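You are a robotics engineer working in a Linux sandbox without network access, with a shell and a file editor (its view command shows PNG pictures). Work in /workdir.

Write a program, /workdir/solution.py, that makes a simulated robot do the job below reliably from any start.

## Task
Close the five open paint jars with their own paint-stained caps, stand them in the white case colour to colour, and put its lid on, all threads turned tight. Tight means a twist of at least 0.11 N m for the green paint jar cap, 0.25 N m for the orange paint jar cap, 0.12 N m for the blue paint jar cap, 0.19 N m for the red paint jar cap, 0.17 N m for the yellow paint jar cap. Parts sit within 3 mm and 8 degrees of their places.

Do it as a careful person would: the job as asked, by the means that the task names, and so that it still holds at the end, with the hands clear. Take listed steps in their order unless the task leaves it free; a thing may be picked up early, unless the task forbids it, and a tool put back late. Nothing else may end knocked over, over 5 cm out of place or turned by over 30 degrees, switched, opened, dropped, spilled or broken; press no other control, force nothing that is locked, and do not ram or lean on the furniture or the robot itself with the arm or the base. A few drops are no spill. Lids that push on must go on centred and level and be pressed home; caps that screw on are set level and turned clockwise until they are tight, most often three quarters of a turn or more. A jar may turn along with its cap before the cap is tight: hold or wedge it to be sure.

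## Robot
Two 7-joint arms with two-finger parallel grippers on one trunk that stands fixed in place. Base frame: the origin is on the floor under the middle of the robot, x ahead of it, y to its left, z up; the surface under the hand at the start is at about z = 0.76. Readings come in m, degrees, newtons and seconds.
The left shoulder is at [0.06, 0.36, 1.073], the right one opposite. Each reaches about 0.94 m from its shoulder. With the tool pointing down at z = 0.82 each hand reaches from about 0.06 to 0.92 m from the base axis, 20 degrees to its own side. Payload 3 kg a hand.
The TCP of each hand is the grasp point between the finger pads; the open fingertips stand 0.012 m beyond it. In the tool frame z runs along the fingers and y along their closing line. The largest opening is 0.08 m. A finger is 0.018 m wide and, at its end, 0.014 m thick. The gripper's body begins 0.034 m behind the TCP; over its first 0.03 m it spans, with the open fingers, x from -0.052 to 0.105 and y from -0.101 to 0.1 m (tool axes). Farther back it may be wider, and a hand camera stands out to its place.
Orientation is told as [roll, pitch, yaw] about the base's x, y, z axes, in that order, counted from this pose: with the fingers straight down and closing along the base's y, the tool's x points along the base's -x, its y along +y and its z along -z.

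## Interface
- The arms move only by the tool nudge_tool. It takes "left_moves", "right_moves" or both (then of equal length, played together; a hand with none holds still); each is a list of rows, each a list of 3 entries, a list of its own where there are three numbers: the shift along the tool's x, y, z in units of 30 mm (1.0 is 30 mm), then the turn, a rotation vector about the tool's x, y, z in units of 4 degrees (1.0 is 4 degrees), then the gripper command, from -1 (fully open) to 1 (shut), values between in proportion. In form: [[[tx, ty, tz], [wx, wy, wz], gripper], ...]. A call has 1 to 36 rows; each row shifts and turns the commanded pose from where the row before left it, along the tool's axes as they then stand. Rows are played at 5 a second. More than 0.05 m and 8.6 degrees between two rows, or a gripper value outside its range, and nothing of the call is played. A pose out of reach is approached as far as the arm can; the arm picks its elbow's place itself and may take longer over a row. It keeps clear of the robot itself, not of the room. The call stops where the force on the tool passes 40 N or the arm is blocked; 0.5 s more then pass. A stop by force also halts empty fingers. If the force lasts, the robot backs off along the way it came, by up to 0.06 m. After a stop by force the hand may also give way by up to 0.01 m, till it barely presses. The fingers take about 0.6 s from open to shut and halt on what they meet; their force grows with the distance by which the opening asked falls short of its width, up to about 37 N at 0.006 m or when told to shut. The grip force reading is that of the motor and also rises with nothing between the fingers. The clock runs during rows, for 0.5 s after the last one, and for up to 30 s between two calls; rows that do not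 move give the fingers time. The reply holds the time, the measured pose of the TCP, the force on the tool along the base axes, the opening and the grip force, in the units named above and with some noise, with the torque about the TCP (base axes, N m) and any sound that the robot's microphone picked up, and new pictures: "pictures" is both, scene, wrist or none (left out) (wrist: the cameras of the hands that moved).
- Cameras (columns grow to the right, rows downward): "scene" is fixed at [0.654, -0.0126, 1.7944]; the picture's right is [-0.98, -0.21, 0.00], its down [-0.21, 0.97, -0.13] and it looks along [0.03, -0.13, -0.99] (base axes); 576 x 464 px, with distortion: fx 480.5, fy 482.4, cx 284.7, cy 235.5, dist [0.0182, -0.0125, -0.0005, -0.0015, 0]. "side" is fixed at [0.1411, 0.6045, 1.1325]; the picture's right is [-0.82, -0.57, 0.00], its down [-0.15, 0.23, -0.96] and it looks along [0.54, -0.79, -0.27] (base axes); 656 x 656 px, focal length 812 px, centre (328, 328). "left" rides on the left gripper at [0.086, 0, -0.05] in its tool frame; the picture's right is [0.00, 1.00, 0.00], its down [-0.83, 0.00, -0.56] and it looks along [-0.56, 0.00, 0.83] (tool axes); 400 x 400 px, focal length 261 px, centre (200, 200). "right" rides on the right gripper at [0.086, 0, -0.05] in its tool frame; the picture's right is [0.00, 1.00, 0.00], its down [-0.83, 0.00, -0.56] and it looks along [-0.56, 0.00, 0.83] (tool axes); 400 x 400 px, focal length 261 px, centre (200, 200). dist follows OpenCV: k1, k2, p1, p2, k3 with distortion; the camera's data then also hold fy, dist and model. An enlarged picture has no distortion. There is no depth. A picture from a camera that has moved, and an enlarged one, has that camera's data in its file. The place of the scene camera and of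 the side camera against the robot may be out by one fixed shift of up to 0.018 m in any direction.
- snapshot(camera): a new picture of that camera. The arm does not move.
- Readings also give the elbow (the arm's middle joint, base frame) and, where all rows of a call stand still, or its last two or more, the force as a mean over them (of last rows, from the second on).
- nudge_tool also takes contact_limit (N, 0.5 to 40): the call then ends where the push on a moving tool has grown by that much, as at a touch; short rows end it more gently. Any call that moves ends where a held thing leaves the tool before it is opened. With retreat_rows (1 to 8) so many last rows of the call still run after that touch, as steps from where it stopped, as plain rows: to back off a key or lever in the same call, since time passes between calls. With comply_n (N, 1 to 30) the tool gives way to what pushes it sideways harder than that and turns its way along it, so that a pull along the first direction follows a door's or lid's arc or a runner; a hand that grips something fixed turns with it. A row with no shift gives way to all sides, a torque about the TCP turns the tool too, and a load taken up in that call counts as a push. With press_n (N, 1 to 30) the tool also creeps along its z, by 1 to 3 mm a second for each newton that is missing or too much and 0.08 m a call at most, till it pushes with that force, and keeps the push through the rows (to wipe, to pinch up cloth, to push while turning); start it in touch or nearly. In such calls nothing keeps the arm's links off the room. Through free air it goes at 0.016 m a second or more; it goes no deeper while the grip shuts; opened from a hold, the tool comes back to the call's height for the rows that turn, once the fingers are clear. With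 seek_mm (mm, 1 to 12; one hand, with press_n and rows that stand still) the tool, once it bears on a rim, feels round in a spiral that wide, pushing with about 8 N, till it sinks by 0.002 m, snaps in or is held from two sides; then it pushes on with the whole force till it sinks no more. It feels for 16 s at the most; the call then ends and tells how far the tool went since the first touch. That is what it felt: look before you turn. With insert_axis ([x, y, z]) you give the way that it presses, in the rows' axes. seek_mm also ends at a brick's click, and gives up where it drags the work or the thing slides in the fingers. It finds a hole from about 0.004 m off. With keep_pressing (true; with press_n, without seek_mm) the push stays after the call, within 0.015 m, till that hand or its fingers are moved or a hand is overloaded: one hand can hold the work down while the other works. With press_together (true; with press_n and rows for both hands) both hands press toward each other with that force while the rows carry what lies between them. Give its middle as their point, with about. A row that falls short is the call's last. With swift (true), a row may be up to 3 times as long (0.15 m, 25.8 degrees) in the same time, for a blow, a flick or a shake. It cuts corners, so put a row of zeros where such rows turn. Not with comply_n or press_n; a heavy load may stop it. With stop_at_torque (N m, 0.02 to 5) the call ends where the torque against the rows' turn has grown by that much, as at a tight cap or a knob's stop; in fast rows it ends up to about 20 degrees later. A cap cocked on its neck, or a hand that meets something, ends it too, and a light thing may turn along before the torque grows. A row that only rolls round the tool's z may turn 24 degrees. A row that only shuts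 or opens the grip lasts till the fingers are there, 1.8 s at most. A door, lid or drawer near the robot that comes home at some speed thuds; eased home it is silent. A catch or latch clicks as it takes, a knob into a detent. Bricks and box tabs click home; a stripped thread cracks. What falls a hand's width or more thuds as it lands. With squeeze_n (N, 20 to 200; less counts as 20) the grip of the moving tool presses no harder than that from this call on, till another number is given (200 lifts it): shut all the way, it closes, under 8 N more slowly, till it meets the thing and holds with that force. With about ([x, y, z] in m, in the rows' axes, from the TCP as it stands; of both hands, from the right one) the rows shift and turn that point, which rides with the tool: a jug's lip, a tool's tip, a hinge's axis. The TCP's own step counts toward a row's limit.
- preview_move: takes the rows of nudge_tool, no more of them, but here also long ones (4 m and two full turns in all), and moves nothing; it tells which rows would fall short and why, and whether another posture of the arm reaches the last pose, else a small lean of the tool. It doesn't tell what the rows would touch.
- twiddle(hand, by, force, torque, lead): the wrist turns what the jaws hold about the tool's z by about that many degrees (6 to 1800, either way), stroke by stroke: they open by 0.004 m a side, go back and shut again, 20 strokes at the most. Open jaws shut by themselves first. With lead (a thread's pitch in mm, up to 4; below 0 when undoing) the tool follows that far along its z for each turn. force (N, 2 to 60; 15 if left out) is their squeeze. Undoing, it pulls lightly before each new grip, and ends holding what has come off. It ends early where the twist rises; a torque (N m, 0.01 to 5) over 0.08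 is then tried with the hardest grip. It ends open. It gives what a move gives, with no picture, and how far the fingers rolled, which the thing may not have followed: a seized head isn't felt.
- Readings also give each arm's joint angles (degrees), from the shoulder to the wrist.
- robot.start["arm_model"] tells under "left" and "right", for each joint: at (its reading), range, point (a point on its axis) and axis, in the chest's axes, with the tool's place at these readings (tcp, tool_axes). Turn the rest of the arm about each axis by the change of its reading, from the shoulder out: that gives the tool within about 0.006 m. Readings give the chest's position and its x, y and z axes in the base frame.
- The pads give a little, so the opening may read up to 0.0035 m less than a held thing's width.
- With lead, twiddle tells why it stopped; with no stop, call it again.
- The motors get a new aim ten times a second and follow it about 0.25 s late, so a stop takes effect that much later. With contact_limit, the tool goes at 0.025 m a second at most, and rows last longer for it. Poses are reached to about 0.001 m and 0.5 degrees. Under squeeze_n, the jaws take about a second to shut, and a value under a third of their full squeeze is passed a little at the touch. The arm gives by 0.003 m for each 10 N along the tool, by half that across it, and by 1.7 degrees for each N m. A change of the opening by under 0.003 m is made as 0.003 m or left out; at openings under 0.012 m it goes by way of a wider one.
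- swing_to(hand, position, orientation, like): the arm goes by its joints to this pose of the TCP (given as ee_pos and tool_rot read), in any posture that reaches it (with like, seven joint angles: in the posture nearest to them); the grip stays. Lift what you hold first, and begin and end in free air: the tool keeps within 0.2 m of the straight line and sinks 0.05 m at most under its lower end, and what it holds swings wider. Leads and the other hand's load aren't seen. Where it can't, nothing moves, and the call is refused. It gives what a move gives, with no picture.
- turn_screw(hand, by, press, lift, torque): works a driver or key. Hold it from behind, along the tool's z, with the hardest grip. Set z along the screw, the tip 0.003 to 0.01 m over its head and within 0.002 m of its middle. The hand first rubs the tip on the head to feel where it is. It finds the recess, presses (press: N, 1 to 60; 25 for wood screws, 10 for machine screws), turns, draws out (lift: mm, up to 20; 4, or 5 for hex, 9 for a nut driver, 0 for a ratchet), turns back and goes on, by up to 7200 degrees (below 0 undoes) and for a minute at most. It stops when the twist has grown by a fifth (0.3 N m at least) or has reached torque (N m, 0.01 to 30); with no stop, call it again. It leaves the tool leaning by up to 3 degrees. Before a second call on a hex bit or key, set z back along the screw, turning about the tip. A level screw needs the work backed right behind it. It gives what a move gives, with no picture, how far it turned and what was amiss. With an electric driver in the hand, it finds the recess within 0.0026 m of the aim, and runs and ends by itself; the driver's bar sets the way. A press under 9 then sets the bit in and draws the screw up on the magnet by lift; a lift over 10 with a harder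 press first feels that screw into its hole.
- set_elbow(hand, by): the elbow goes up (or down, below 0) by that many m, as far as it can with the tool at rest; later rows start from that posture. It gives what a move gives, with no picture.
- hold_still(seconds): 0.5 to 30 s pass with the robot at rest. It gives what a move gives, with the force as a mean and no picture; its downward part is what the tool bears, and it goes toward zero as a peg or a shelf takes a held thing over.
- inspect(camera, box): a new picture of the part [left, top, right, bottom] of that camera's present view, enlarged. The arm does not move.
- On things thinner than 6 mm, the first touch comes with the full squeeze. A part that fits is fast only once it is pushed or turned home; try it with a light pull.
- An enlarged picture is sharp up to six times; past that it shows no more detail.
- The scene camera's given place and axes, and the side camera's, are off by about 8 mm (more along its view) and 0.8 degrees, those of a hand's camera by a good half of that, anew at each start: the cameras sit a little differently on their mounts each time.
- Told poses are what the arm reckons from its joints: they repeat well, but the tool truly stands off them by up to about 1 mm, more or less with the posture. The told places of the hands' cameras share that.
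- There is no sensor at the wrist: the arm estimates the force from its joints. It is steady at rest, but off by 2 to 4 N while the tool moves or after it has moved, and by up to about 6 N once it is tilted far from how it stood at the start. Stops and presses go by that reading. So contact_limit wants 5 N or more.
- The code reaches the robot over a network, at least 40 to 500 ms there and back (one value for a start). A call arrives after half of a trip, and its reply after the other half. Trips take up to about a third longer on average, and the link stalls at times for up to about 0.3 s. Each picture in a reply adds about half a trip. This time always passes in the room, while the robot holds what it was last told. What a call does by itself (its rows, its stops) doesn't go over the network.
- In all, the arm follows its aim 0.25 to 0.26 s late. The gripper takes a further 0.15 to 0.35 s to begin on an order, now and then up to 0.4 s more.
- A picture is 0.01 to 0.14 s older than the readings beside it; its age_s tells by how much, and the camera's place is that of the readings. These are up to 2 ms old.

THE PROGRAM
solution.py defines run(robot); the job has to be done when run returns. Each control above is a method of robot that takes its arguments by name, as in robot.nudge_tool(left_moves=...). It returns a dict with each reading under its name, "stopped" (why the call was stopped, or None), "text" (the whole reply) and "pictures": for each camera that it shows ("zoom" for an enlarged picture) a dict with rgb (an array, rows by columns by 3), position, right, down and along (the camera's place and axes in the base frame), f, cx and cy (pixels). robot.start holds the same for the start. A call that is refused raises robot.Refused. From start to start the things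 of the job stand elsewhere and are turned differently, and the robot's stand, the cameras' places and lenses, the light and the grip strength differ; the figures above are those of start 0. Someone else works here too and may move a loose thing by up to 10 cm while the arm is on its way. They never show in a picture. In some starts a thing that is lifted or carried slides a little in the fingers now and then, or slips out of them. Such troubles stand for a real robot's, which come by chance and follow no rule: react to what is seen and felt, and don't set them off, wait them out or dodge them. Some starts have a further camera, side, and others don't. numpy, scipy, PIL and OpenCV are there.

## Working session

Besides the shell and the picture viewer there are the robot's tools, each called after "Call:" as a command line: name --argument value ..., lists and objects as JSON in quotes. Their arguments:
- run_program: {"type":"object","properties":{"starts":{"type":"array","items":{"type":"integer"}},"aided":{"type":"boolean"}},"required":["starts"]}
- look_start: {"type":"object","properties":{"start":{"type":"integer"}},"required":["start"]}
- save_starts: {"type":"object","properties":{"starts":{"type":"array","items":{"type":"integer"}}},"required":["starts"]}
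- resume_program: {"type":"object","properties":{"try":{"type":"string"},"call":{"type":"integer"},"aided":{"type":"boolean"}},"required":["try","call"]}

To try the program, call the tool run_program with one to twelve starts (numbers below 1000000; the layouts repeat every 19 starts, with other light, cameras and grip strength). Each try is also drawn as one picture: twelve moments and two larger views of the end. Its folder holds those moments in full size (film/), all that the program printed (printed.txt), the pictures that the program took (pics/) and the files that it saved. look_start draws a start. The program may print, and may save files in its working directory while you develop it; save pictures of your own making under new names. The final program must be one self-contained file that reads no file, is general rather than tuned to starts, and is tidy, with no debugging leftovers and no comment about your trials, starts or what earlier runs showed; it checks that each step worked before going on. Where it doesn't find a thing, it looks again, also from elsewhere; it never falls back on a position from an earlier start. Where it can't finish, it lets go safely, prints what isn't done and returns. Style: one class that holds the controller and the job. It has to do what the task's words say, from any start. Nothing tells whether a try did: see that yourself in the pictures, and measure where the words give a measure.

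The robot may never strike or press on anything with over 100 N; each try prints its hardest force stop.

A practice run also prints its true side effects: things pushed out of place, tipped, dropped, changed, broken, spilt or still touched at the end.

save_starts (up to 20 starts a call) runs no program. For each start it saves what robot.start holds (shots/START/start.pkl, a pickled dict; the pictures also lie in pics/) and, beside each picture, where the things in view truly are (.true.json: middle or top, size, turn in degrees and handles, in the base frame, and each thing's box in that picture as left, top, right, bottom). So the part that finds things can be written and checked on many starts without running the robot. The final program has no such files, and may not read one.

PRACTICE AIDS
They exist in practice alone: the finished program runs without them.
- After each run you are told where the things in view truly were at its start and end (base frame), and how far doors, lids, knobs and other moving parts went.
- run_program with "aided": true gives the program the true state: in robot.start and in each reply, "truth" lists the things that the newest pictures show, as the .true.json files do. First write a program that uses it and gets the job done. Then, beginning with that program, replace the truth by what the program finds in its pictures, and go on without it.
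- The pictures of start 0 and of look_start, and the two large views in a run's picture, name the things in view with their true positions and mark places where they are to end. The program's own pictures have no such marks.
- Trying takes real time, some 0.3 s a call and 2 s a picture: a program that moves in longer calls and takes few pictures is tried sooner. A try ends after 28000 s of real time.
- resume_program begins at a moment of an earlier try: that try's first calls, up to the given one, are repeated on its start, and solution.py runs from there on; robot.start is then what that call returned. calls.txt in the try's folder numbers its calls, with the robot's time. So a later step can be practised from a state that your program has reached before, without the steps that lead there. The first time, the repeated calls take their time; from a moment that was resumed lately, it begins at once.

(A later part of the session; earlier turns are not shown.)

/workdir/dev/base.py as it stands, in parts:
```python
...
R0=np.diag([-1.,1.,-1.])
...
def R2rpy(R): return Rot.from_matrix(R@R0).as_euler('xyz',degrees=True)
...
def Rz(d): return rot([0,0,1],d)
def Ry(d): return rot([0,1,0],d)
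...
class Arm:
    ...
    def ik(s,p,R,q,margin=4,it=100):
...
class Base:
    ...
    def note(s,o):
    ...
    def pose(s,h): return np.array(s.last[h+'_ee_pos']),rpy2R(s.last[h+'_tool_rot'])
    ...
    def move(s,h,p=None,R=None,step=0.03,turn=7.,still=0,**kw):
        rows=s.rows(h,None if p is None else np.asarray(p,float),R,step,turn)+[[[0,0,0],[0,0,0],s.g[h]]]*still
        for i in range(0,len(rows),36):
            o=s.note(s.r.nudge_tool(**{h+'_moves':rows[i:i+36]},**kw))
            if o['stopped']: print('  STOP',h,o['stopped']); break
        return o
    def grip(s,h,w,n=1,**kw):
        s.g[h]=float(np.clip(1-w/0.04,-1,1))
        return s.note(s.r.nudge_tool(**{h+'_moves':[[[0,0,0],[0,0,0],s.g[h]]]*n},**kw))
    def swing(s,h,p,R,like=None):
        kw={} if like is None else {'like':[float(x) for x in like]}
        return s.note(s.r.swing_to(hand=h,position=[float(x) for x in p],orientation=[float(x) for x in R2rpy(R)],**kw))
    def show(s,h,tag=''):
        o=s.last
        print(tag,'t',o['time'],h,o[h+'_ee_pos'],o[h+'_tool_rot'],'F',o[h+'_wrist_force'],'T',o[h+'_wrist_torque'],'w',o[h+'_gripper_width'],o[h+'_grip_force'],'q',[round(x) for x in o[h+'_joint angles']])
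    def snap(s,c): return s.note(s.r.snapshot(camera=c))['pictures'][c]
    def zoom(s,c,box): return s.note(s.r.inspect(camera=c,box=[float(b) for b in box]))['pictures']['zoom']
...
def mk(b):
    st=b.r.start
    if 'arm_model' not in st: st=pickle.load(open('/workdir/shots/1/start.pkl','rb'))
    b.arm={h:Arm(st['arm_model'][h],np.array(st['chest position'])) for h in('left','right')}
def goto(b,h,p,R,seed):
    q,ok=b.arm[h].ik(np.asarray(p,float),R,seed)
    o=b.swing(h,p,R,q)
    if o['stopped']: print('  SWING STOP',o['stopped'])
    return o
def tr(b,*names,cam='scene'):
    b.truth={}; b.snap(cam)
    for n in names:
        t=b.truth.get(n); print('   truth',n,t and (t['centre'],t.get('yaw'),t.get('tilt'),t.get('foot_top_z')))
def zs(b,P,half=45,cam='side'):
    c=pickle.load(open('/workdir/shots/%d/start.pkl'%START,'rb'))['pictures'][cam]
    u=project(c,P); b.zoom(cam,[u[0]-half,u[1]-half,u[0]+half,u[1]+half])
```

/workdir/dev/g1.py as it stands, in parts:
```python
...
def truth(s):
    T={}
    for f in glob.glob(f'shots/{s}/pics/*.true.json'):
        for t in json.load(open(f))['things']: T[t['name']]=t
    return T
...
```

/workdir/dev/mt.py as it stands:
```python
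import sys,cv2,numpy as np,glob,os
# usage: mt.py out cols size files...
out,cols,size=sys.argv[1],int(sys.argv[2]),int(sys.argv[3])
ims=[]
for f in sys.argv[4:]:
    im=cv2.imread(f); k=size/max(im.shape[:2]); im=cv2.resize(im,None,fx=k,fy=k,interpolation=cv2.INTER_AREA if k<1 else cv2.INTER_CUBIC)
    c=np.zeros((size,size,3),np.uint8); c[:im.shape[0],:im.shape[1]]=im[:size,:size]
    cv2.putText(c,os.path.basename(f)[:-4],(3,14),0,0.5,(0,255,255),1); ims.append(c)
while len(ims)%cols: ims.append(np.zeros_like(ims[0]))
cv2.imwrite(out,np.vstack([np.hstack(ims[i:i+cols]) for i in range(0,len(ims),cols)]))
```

```bash
cd /workdir; R=$(ls -d runs/* | tail -1); head -16 $R/printed.txt; python3 dev/mt.py dev/v.png 3 500 $(ls $R/pics/*.png | tail -9 | head -3); cat $R/calls.txt | tail -42 | head -22 | tr '\n' ';'
```

```text
  STOP right stopped in row 7 (right hand): the force on the tool changed by as much as was asked; the commanded pose now lies on the row's line, as far along as the tool got
screwed t 71.3 right [0.5665, 0.0337, 0.8036] [0.3, 0.2, -77.7] F [-3.7, -1.5, 12.0] T [0.13, -0.33, 0.02] w 0.0283 43.6 q [62, 42, -26, 105, 28, 39, 98]
regrip t 77.4 right [0.565, 0.0323, 0.7978] [-0.1, 0.0, 82.1] F [-0.9, -0.9, 1.6] T [0.31, -0.07, -0.05] w 0.0289 43.9 q [33, 38, 5, 106, -5, 36, -41]
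at hold t 80.9 right [0.3797, -0.0005, 0.9056] [-0.1, 0.0, 82.1] F [-1.7, -0.5, -0.6] T [0.36, -0.16, -0.13] w 0.0289 43.6 q [36, 4, 12, 141, -2, 34, -32]
solution.py:91: UserWarning: Gimbal lock detected. Setting third angle to zero since it is not possible to uniquely determine all angles.
  o=b.swing(h,p,R,q)
 t 87.2 left [0.3801, 0.12, 0.9494] [-56.7, -89.9, -33.5] F [0.5, -1.5, -0.4] T [-0.14, 0.25, 0.17] w 0.0497 0.0 q [-4, 5, 11, 158, 96, 87, -164]
 t 91.8 left [0.38, 0.0019, 0.8806] [-58.6, -90.0, -31.2] F [0.2, 0.6, -1.4] T [0.02, 0.08, 0.28] w 0.0497 0.0 q [6, 24, 20, 147, 113, 79, -174]
 t 93.2 left [0.3802, 0.0019, 0.8804] [-27.6, -90.0, -62.2] F [-1.2, -0.3, -1.6] T [0.13, 0.23, 0.26] w 0.0286 43.9 q [6, 24, 20, 147, 112, 79, -174]
held z 0.9055 jar ([0.381, 0.001, 0.887], -99.0, 1) cap ([0.897, 0.91], -152.0) rel 278.0
rest yaw 82.1 R [0.4, -0.1, 1.7] [0.08, -0.5, -0.05] L [-2.2, 0.2, -1.9] [0.12, 0.23, 0.27] None
rest yaw 82.1 R [0.1, 0.0, 1.6] [0.09, -0.48, -0.03] L [-2.0, 0.3, -1.8] [0.13, 0.23, 0.26] None
rest yaw 82.0 R [0.2, 0.0, 1.8] [0.09, -0.46, -0.03] L [-2.1, 0.3, -1.9] [0.11, 0.22, 0.27] None
rest yaw 82.0 R [0.2, 0.1, 1.6] [0.07, -0.5, -0.04] L [-2.1, 0.2, -1.9] [0.12, 0.21, 0.26] None
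lim 0.15 yaw 10.6 R [-2.1, -1.1, 0.5] [0.22, -0.26, 0.03] L [1.0, 0.5, -1.5] [-0.1, 0.16, 0.14] stopped in row 36 (right hand): the torque grew by the amoun
   again yaw 10.6 R [-2.0, -1.1, 0.5] [0.22, -0.27, 0.01] L [0.8, 0.4, -1.6] [-0.12, 0.17, 0.16] None
44 72.3 s nudge_tool;45 74.0 s nudge_tool;46 76.2 s nudge_tool;47 77.4 s nudge_tool;48 78.9 s nudge_tool;49 80.9 s nudge_tool;50 82.2 s nudge_tool;51 87.2 s swing_to;52 88.6 s nudge_tool;53 88.8 s snapshot;54 91.8 s nudge_tool;55 93.2 s nudge_tool;56 93.3 s snapshot;57 93.5 s snapshot;58 96.2 s hold_still;59 98.8 s hold_still;60 101.5 s hold_still;61 104.1 s hold_still;62 113.6 s nudge_tool;63 116.2 s hold_still;64 118.8 s hold_still;65 119.0 s snapshot;
```

View /workdir/dev/v.png

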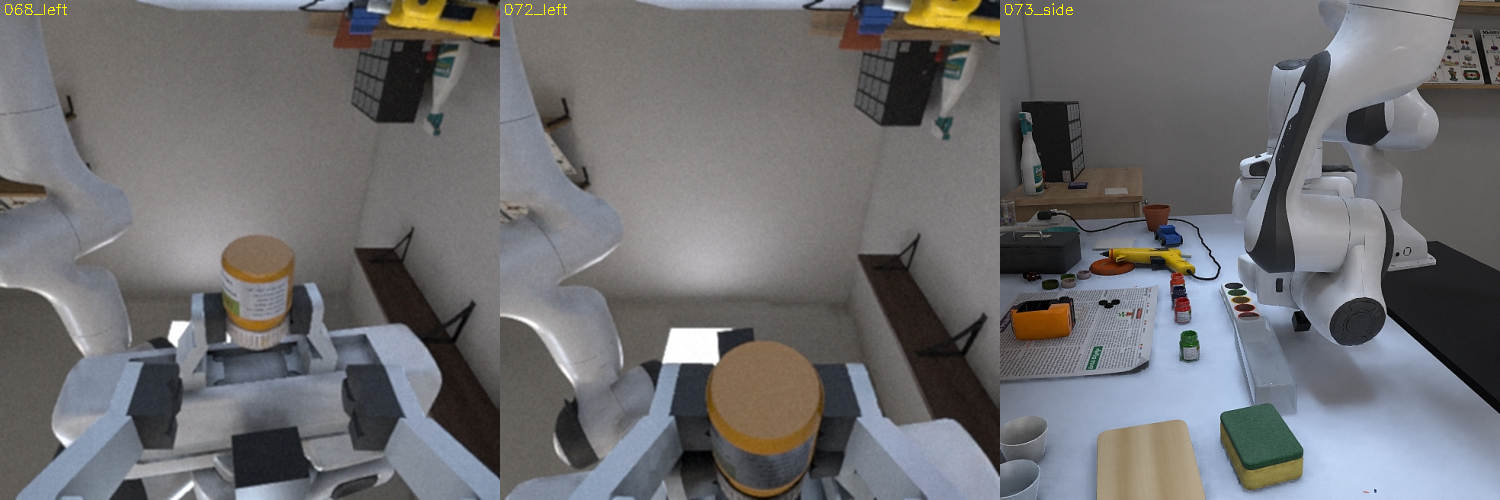

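```bash
cd /workdir; cat > dev/e7.py <<'E'
START=1
def run(robot):
    b=Base(robot); mk(b); b.g['right']=1.; b.g['left']=1.
    def rel():
        b.truth={}; b.snap('left'); J=b.truth.get('yellow paint jar'); C=b.truth.get('yellow paint jar cap')
        return J and C and ((J['yaw']-C['yaw']-135)%360, J['yaw'], C['yaw'])
    def step(a,n,pic=True):
        o=b.note(robot.nudge_tool(right_moves=[[[0,0,2.7/360*a/n/30],[0,0,a/n/4],1]]*n+[[[0,0,0],[0,0,0],1]]*6))
        extra=[l for l in o['text'].split('\n') if 'sound' in l or 'crack' in l]
        print(a,'yaw',o['right_tool_rot'][2],'R',o['right_wrist_torque'][2],o['right_wrist_force'][2],'L',o['left_wrist_torque'][2],pic and rel(),o['stopped'],extra)
    step(40,5); step(10,3); step(8,2)
    for i in range(22): step(3,2,i%2==0)
    step(-3,2)
E
cat dev/base.py dev/e7.py > solution.py
```

```text
(no output)
```

Call:
resume_program --try "008_start1" --call 58 --aided true

```text
start 1: the program ran to its end; ended at 159 s after 41 calls; force stops 0; side effects: jar yellow is still touched; jar yellow/cap is still touched; picture: runs/009_start1/film.png
truly, at the start (base frame, m): paint case middle [0.456, -0.066, 0.769], turned -90.0 degrees; red paint jar middle [0.565, -0.036, 0.779], turned -90.0 degrees; orange paint jar middle [0.565, -0.172, 0.779], turned -90.0 degrees; yellow paint jar middle [0.565, 0.032, 0.779], turned -90.0 degrees; green paint jar middle [0.565, 0.1, 0.779], turned -90.0 degrees; blue paint jar middle [0.567, -0.097, 0.779], turned -89.0 degrees; paint case lid middle [0.469, 0.17, 0.782], turned -93.0 degrees; red paint jar cap middle [0.758, -0.302, 0.766], turned -90.0 degrees; orange paint jar cap middle [0.784, -0.252, 0.766], turned -90.0 degrees; yellow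 paint jar cap middle [0.758, -0.235, 0.766], turned -90.0 degrees; green paint jar cap middle [0.788, -0.283, 0.766], turned -90.0 degrees; blue paint jar cap middle [0.819, -0.252, 0.766], turned -89.0 degrees; glue gun trigger middle [0.601, -0.332, 0.78], slid to -0.0 (shut 0.0, open 0.014); glue gun stand middle [0.68, -0.335, 0.79], turned to 0.0 degrees (shut 0.0, open 80.0); glue gun middle [0.617, -0.316, 0.782], turned 7.0 degrees; clay saucer middle [0.701, -0.355, 0.767], turned -90.0 degrees
truly, at the end (base frame, m): paint case middle [0.456, -0.066, 0.769], turned -90.0 degrees; red paint jar middle [0.565, -0.036, 0.779], turned -90.0 degrees; orange paint jar middle [0.565, -0.172, 0.779], turned -90.0 degrees; yellow paint jar middle [0.38, 0.001, 0.887], turned -123.0 degrees; green paint jar middle [0.565, 0.1, 0.779], turned -90.0 degrees; blue paint jar middle [0.567, -0.097, 0.779], turned -89.0 degrees; paint case lid middle [0.469, 0.17, 0.782], turned -93.0 degrees; red paint jar cap middle [0.758, -0.302, 0.766], turned -90.0 degrees; orange paint jar cap middle [0.784, -0.252, 0.766], turned -90.0 degrees; yellow paint jar cap middle [0.38, 0.001, 0.903], turned 101.0 degrees; green paint jar cap middle [0.788, -0.283, 0.766], turned -90.0 degrees; blue paint jar cap middle [0.819, -0.252, 0.766], turned -89.0 degrees; toy wheel middle [0.684, -0.138, 0.763], turned -90.0 degrees; toy wheel middle [0.696, -0.122, 0.763], turned -65.0 degrees; toy wheel middle [0.707, -0.139, 0.763], turned -40.0 degrees; sponge middle [0.51, 0.34, 0.776]
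truly, parts that move: glue gun trigger slides from 0 (shut) to 14 (open) mm: -0 at the start, -0 to -0 on the way, -0 at the end; glue gun stand turns from 0 (shut) to 80 (open) degrees: 0 at the start, 0 to 0 on the way, 0 at the end
40 yaw 41.9 R -0.07 1.5 L 0.27 (318.0, -99.0, 168.0) None []
10 yaw 32.1 R 0.01 0.8 L 0.21 (328.0, -99.0, 158.0) None []
8 yaw 23.9 R 0.31 1.3 L 0.15 (336.0, -99.0, 150.0) None []
3 yaw 20.9 R 0.13 1.1 L 0.12 (339.0, -99.0, 147.0) None []
3 yaw 17.8 R -0.21 2.3 L 0.35 False None []
3 yaw 15.1 R 0.0 0.2 L 0.29 (337.0, -99.0, 149.0) None []
3 yaw 12.2 R -0.1 1.6 L 0.21 False None []
3 yaw 9.1 R 0.03 0.8 L 0.41 (343.0, -99.0, 143.0) None []
3 yaw 6.0 R 0.11 0.5 L 0.11 False None []
3 yaw 3.3 R 0.06 1.3 L 0.07 (348.0, -100.0, 137.0) None []
3 yaw 0.4 R -0.03 2.7 L -0.01 False None []
3 yaw -2.6 R 0.13 0.1 L -0.04 (352.0, -102.0, 131.0) None []
3 yaw -5.5 R 0.31 1.9 L -0.24 False None []
3 yaw -8.5 R 0.35 0.0 L -0.25 (358.0, -102.0, 125.0) None []
3 yaw -11.5 R 0.34 1.8 L -0.33 False None []
3 yaw -14.3 R 0.34 2.9 L -0.59 (1.0, -104.0, 120.0) None []
3 yaw -17.9 R 0.75 2.5 L -0.69 False None []
3 yaw -20.6 R 0.67 2.5 L -0.71 (2.0, -108.0, 115.0) None []
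3 yaw -23.5 R 0.69 1.6 L -0.8 False None []
3 yaw -27.1 R 0.41 0.3 L -0.6 (2.0, -113.0, 110.0) None []
3 yaw -30.2 R 0.36 0.6 L -0.4 False None []
3 yaw -32.8 R 0.57 1.3 L -0.54 (2.0, -119.0, 104.0) None []
3 yaw -35.8 R 0.49 2.0 L -0.48 False None []
3 yaw -38.2 R 0.94 2.1 L -0.73 (3.0, -123.0, 99.0) None []
3 yaw -41.3 R 0.86 1.6 L -0.82 False None []
-3 yaw -39.4 R 0.41 0.9 L -0.38 (1.0, -123.0, 101.0) None []
```

```bash
cd /workdir; cat > dev/e8.py <<'E'
START=1
def run(robot):
    b=Base(robot); mk(b); b.g['right']=1.; b.g['left']=1.
    def rel(cam='left'):
        b.truth={}; b.snap(cam); J=b.truth.get('yellow paint jar'); C=b.truth.get('yellow paint jar cap')
        return J and C and ((J['yaw']-C['yaw']-135)%360, J['yaw'], C['yaw'],J['centre'],J['tilt'],J['foot_top_z'],C['foot_top_z'])
    for tq in (0.3,0.45):
        o=b.note(robot.twiddle(hand='right',by=200,force=20,torque=tq,lead=2.7)); 
        print({k:v for k,v in o.items() if not k.startswith(('left_','right_','chest','text','pict','truth'))},rel()); b.show('right')
    b.grip('right',0,squeeze_n=200); b.show('right'); b.grip('left',0.05)
    p,R=b.pose('left'); b.move('left',p+[0,0.08,0],R); b.move('left',p+[0,0.16,0.07],R)
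    goto(b,'left',[0.42,0.33,0.98],R0,[20,-20,-10,160,0,40,15])
    R=Rz(90)@R0; c=np.array([0.456,-0.066,0])
    b.move('right',c+[0,0,0.84],R); b.snap('right'); print(rel('right'))
    b.move('right',c+[0,0,0.822],R); zs(b,c+[0,0,0.79],45)
    b.move('right',c+[0,0,0.79],R,step=0.003,contact_limit=5); b.show('right','in well'); print(rel('right')); zs(b,c+[0,0,0.79],45)
    b.grip('right',0.04); b.move('right',c+[0,0,0.87],R); print(rel('right')); b.move('right',[0.45,-0.35,0.95],R)
    L=np.array([0.469,0.17,0]); R=Rz(-3+90)@R0
    b.grip('left',0.075); b.move('left',L+[0,0,0.87],R); b.snap('left'); b.move('left',L+[0,0,0.797],R,step=0.01,contact_limit=6); b.snap('left')
    b.grip('left',0,squeeze_n=20); b.show('left','lid'); b.move('left',L+[0,0,0.86],R); b.snap('left')
    R=Rz(90)@R0; b.move('left',c+[0,0,0.86],R); b.snap('left'); b.move('left',c+[0,0,0.825],R);b.snap('left'); tr(b,'paint case lid','paint case')
    o=b.move('left',c+[0,0,0.79],R,step=0.003,contact_limit=5); b.show('left','lid touch'); tr(b,'paint case lid','paint case'); zs(b,c+[0,0,0.79],90)
    for n in (8,15,25):
        o=b.note(robot.nudge_tool(left_moves=[[[0,0,0],[0,0,0],1]]*10,press_n=n)); b.show('left',f'press {n}')
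        print({k:v for k,v in o.items() if not k.startswith(('left_','right_','chest','text','pict','truth'))})
    tr(b,'paint case lid','paint case'); zs(b,c+[0,0,0.79],90)
E
cat dev/base.py dev/e8.py > solution.py
```

```text
(no output)
```

Call:
resume_program --try "008_start1" --call 58 --aided true

```text
start 1: the program ran to its end; ended at 188 s after 42 calls; force stops 0; side effects: paint case lid is still touched; picture: runs/010_start1/film.png
truly, at the start (base frame, m): paint case middle [0.456, -0.066, 0.769], turned -90.0 degrees; red paint jar middle [0.565, -0.036, 0.779], turned -90.0 degrees; orange paint jar middle [0.565, -0.172, 0.779], turned -90.0 degrees; yellow paint jar middle [0.565, 0.032, 0.779], turned -90.0 degrees; green paint jar middle [0.565, 0.1, 0.779], turned -90.0 degrees; blue paint jar middle [0.567, -0.097, 0.779], turned -89.0 degrees; paint case lid middle [0.469, 0.17, 0.782], turned -93.0 degrees; red paint jar cap middle [0.758, -0.302, 0.766], turned -90.0 degrees; orange paint jar cap middle [0.784, -0.252, 0.766], turned -90.0 degrees; yellow paint jar cap middle [0.758, -0.235, 0.766], turned -90.0 degrees; green paint jar cap middle [0.788, -0.283, 0.766], turned -90.0 degrees; blue paint jar cap middle [0.819, -0.252, 0.766], turned -89.0 degrees; glue gun trigger middle [0.601, -0.332, 0.78], slid to -0.0 (shut 0.0, open 0.014); glue gun stand middle [0.68, -0.335, 0.79], turned to 0.0 degrees (shut 0.0, open 80.0); glue gun middle [0.617, -0.316, 0.782], turned 7.0 degrees; clay saucer middle [0.701, -0.355, 0.767], turned -90.0 degrees
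truly, at the end (base frame, m): paint case middle [0.457, -0.068, 0.769], turned -90.0 degrees; red paint jar middle [0.565, -0.036, 0.779], turned -90.0 degrees; orange paint jar middle [0.565, -0.172, 0.779], turned -90.0 degrees; yellow paint jar middle [0.457, -0.067, 0.783], turned -113.0 degrees; green paint jar middle [0.565, 0.1, 0.779], turned -90.0 degrees; blue paint jar middle [0.567, -0.097, 0.779], turned -89.0 degrees; paint case lid middle [0.457, -0.068, 0.788], turned -90.0 degrees; red paint jar cap middle [0.758, -0.302, 0.766], turned -90.0 degrees; orange paint jar cap middle [0.784, -0.252, 0.766], turned -90.0 degrees; yellow paint jar cap middle [0.457, -0.067, 0.799], turned 112.0 degrees; green paint jar cap middle [0.788, -0.283, 0.766], turned -90.0 degrees; blue paint jar cap middle [0.819, -0.252, 0.766], turned -89.0 degrees; glue gun middle [0.617, -0.316, 0.782], turned 7.0 degrees; glue gun trigger middle [0.601, -0.332, 0.78], slid to -0.0 (shut 0.0, open 0.014); toy wheel middle [0.684, -0.138, 0.763], turned -90.0 degrees; toy wheel middle [0.696, -0.122, 0.763], turned -65.0 degrees
truly, parts that move: glue gun trigger slides from 0 (shut) to 14 (open) mm: -0 at the start, -0 to -0 on the way, -0 at the end; glue gun stand turns from 0 (shut) to 80 (open) degrees: 0 at the start, 0 to 0 on the way, 0 at the end; rear axle turns from 0 (shut) to 360 (open) degrees: 0 at the start, 0 to 0 on the way, 0 at the end
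.0004, 0.9052] [-0.2, -0.5, 99.8] F [-2.3, 0.6, 1.0] T [0.18, -0.33, -0.08] w 0.0462 0.0 q [31, 5, 17, 141, -2, 34, -50]
 t 139.8 right [0.3808, 0.0004, 0.9052] [-0.2, -0.5, 99.8] F [-2.5, 0.7, 1.2] T [0.19, -0.32, -0.08] w 0.0288 44.0 q [31, 5, 17, 141, -2, 34, -50]
(0.0, -114.0, 111.0, [0.456, -0.066, 0.821], 1, [0.801, 0.84], [0.831, 0.844])
  STOP right stopped in row 9 (right hand): the force on the tool changed by as much as was asked; the commanded pose now lies on the row's line, as far along as the tool got
in well t 154.0 right [0.4557, -0.0658, 0.8018] [0.1, 0.1, 89.9] F [-2.4, -0.2, 1.9] T [0.09, -0.29, -0.04] w 0.0288 43.8 q [27, 22, 9, 138, -9, 21, -47]
(0.0, -114.0, 111.0, [0.456, -0.066, 0.783], 1, [0.764, 0.802], [0.793, 0.806])
(0.0, -114.0, 111.0, [0.456, -0.066, 0.783], 0, [0.764, 0.802], [0.793, 0.806])
lid t 170.1 left [0.469, 0.1708, 0.7976] [-0.1, -0.1, 86.9] F [-0.9, 0.5, 1.5] T [0.19, -0.14, 0.34] w 0.0532 17.9 q [24, 18, 1, 146, -1, 16, 112]
   truth paint case lid ([0.456, -0.068, 0.81], -90.0, 0, [0.787, 0.832])
   truth paint case ([0.456, -0.066, 0.769], -90.0, 0, [0.76, 0.778])
  STOP left stopped in row 9 (left hand): the force on the tool changed by as much as was asked; the commanded pose now lies on the row's line, as far along as the tool got
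lid touch t 179.4 left [0.4561, -0.0659, 0.8033] [0.0, 0.1, 90.1] F [0.2, -0.6, 2.1] T [0.23, 0.02, 0.32] w 0.0532 17.7 q [85, 38, -37, 118, 39, 36, 112]
   truth paint case lid ([0.457, -0.067, 0.788], -90.0, 0, [0.766, 0.81])
   truth paint case ([0.456, -0.067, 0.769], -90.0, 0, [0.76, 0.778])
press 8 t 182.5 left [0.4563, -0.0662, 0.8033] [0.0, 0.2, 90.1] F [-1.4, 0.6, 6.9] T [0.21, 0.03, 0.31] w 0.0532 17.6 q [85, 38, -37, 118, 39, 36, 112]
{'stopped': None, 'time': 182.5, "left joints allow a turn about the tool's z of": [360.0, -20.0]}
press 15 t 185.1 left [0.4564, -0.0664, 0.8033] [0.0, 0.3, 90.1] F [-1.4, 2.3, 15.5] T [0.24, 0.12, 0.34] w 0.0532 17.4 q [84, 38, -37, 117, 39, 36, 112]
{'stopped': None, 'time': 185.1, "left joints allow a turn about the tool's z of": [360.0, -20.0]}
press 25 t 187.7 left [0.4569, -0.0671, 0.8012] [-0.1, 0.6, 90.3] F [-3.4, 3.3, 23.3] T [0.03, 0.15, 0.43] w 0.0532 17.8 q [84, 38, -36, 117, 39, 36, 111]
{'stopped': None, 'time': 187.7, "left joints allow a turn about the tool's z of": [360.0, -20.0]}
   truth paint case lid ([0.457, -0.067, 0.788], -90.0, 0, [0.766, 0.81])
   truth paint case ([0.457, -0.068, 0.769], -90.0, 0, [0.76, 0.778])
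```

```bash
cd /workdir; R=$(ls -d runs/* | tail -1); head -9 $R/printed.txt; python3 dev/mt.py dev/v.png 4 450 $(ls $R/pics/*.png | grep -v scene | tail -13 | grep -v -e '^$' | head -13 | sed '2d')
```

```text
{'stopped': 'the twist at the wrist rose to the torque asked for', 'time': 112.1, 'fingers rolled': 86.0, 'strokes': 3} (0.0, -104.0, 121.0, [0.381, 0.002, 0.886], 0, [0.867, 0.905], [0.896, 0.909])
 t 112.1 right [0.3798, 0.0003, 0.9047] [0.1, 0.5, -26.5] F [-2.9, -2.2, 0.2] T [0.31, -0.21, -0.14] w 0.0451 0.0 q [40, 5, 8, 141, 0, 35, 75]
{'stopped': 'the twist at the wrist rose to the torque asked for', 'time': 137.9, 'fingers rolled': 48.0, 'strokes': 2} (0.0, -104.0, 121.0, [0.381, 0.001, 0.886], 0, [0.867, 0.906], [0.897, 0.909])
 t 137.9 right [0.3808, 0.0004, 0.9052] [-0.2, -0.5, 99.8] F [-2.3, 0.6, 1.0] T [0.18, -0.33, -0.08] w 0.0462 0.0 q [31, 5, 17, 141, -2, 34, -50]
 t 139.8 right [0.3808, 0.0004, 0.9052] [-0.2, -0.5, 99.8] F [-2.5, 0.7, 1.2] T [0.19, -0.32, -0.08] w 0.0288 44.0 q [31, 5, 17, 141, -2, 34, -50]
(0.0, -114.0, 111.0, [0.456, -0.066, 0.821], 1, [0.801, 0.84], [0.831, 0.844])
  STOP right stopped in row 9 (right hand): the force on the tool changed by as much as was asked; the commanded pose now lies on the row's line, as far along as the tool got
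in well t 154.0 right [0.4557, -0.0658, 0.8018] [0.1, 0.1, 89.9] F [-2.4, -0.2, 1.9] T [0.09, -0.29, -0.04] w 0.0288 43.8 q [27, 22, 9, 138, -9, 21, -47]
(0.0, -114.0, 111.0, [0.456, -0.066, 0.783], 1, [0.764, 0.802], [0.793, 0.806])
```

View /workdir/dev/v.png

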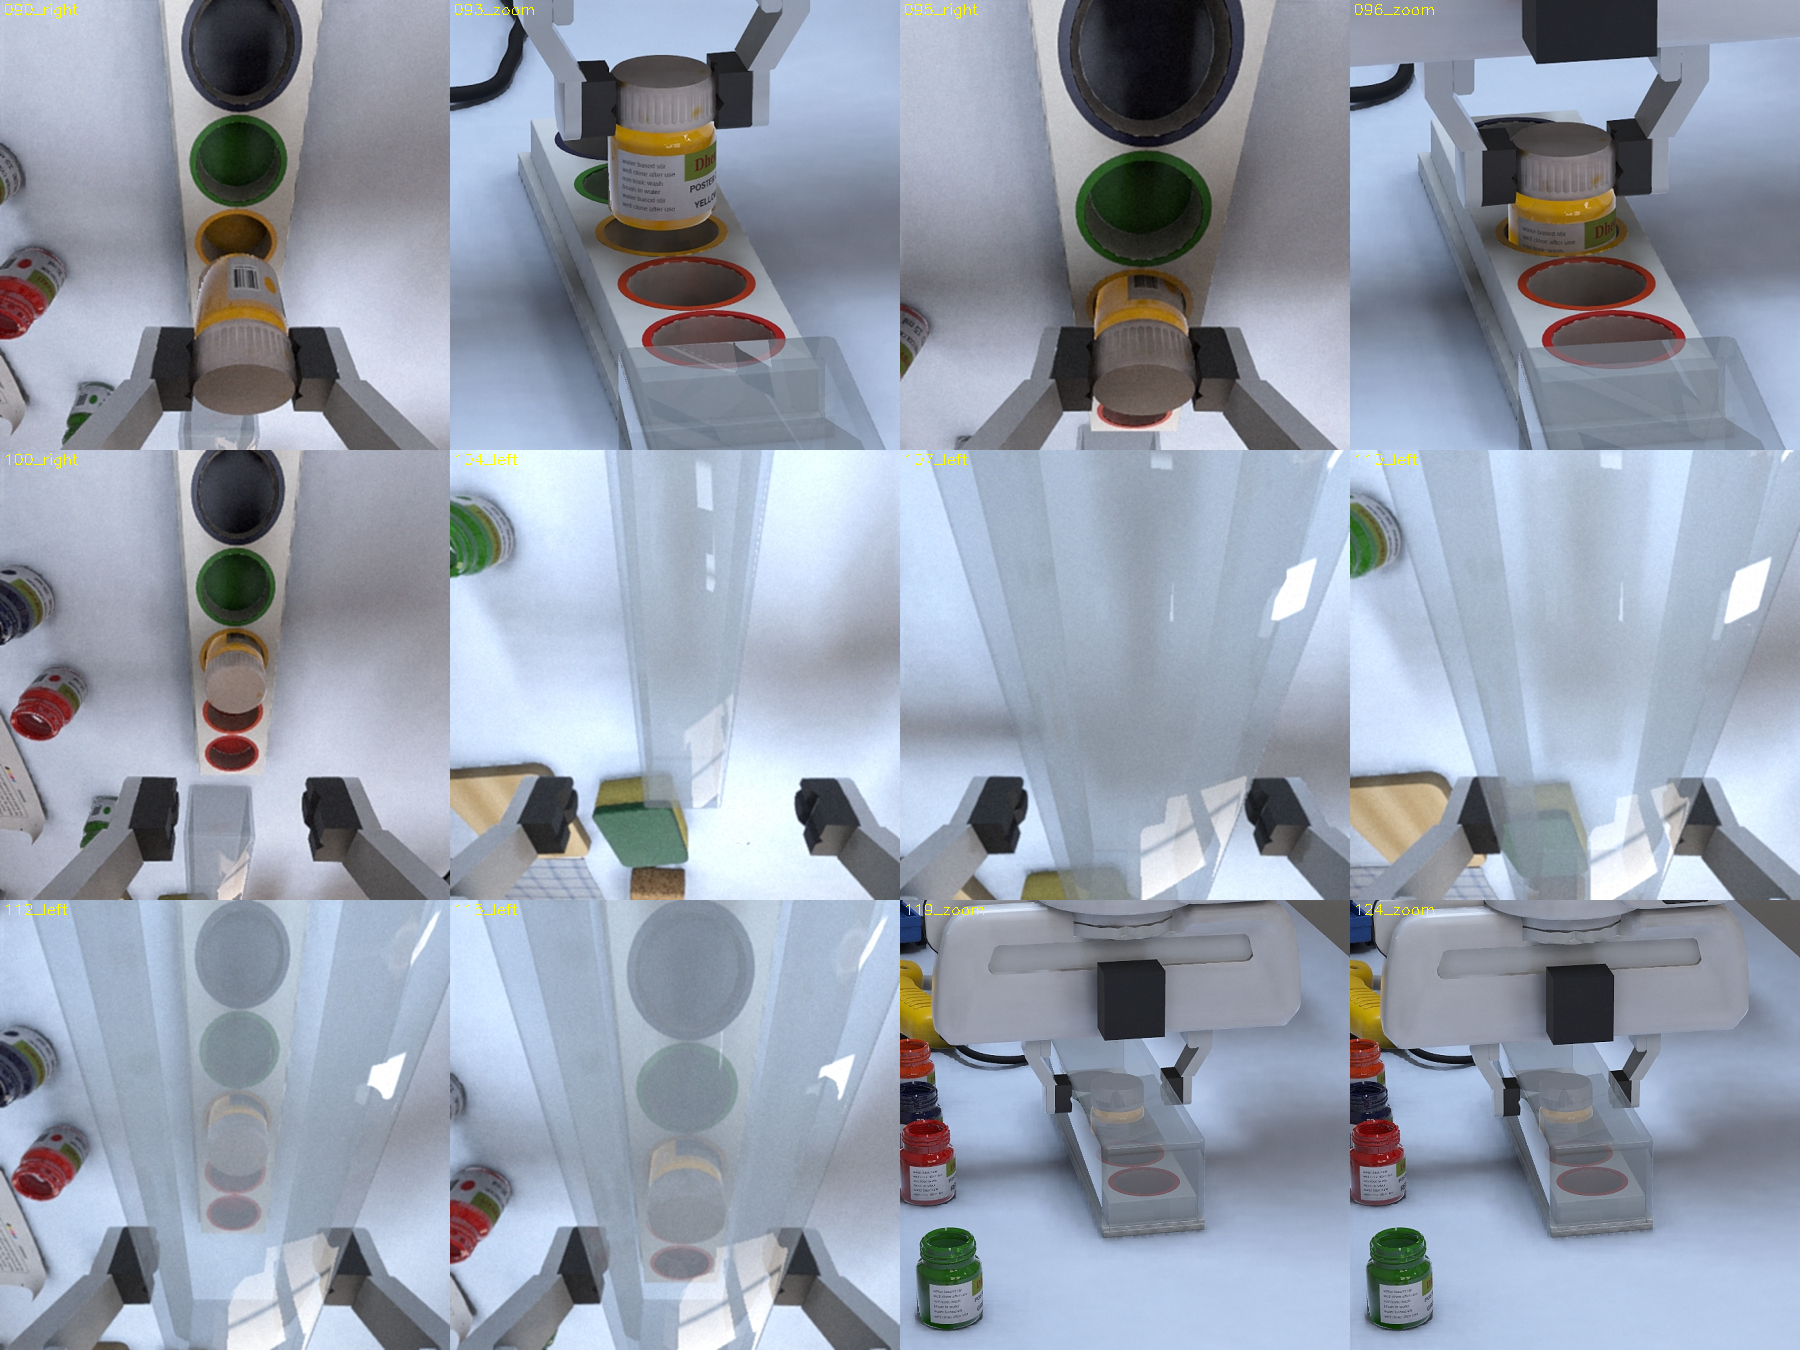

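```bash
cd /workdir; cat > dev/c1.py <<'E'
import warnings; warnings.filterwarnings('ignore')
def run(robot):
    b=Base(robot); T=dict(b.truth); mk(b); data=[]
    def shot(tag,h,box=None):
        c=b.snap(h) if box is None else b.zoom(h,box)
        p,R=b.pose(h) if h in b.g else (None,None)
        data.append(dict(tag=tag,h=h,cam=c,p=p,R=R,w=b.last.get(h+'_gripper_width')))
    def view(h,tag,pos,R,seed=None):
        p=np.array(pos)-R@[0.086,0,-0.05]
        q,ok=b.arm[h].ik(p,R,seed or [0,20,0,110,0,50,-R2rpy(R)[2]*(1 if h=='right' else -1)])
        if not ok: print('no ik',tag); return
        try: b.swing(h,p,R,q)
        except Exception as e: print(tag,e); return
        shot(tag,h)
    view('left','L1',[0.45,0.30,1.13],Ry(15)@R0)
    view('right','R1',[0.45,-0.20,1.13],Ry(15)@R0)
    shot('fing','right',[20,230,380,400])
    view('right','R2',[0.68,-0.28,1.13],Ry(15)@R0)
    T.update(b.truth); c=np.mean([T[k]['centre'] for k in T if k.endswith('cap')],0); c[2]=0.76
    for i,(off,yaw,tilt) in enumerate([([0.03,-0.03,0.25],180,35),([-0.02,-0.13,0.23],110,10),([-0.13,0.0,0.20],0,0),([-0.04,0.14,0.22],-70,0)]):
        view('right',f'C{i}',c+off,Rz(yaw)@Ry(tilt)@R0,[0,40,0,90,0,50,-yaw])
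    view('left','L2',[0.40,0.45,1.13],Rz(-40)@Ry(5)@R0)
    view('right','R3',[0.45,0.0,1.10],Rz(20)@Ry(20)@R0)
    T.update(b.truth)
    for k,yaw in (('orange',170),('blue',150),('yellow',170),('green',130)):
        j=np.array(T[k+' paint jar']['centre']); R=Rz(yaw)@R0
        view('right','J'+k,np.r_[j[:2],0.85]+R@[0.086,0,-0.05],R,[20,40,0,100,0,40,-yaw+20])
    t=T['paint case']; yaw=t['yaw']%180; R=Rz(yaw)@R0
    view('right','case',np.r_[t['centre'][:2],0.86]+R@[0.086,0,-0.05],R,[20,20,0,130,0,30,-yaw+20])
    view('right','R4',[0.40,-0.35,1.10],Rz(50)@Ry(0)@R0)
    t=T['paint case lid']; yaw=(t['yaw']+90)%180-90
    for i,(dy,off,tilt) in enumerate([(0,[0,0,0.27],34),(-90*np.sign(yaw if abs(yaw)>20 else 1),[-0.08,0,0.22],10)]):
        R=Rz(yaw+dy)@Ry(tilt)@R0
        view('left',f'lid{i}',np.r_[t['centre'][:2],0.76]+Rz(yaw+dy)@off,R,[20,20,0,130,0,30,yaw+dy+20])
    shot('fing','left',[20,230,380,400])
    shot('scene','scene'); T.update(b.truth)
    pickle.dump((data,T),open('data.pkl','wb'))
E
cat dev/base.py dev/c1.py > solution.py
```

```text
(no output)
```

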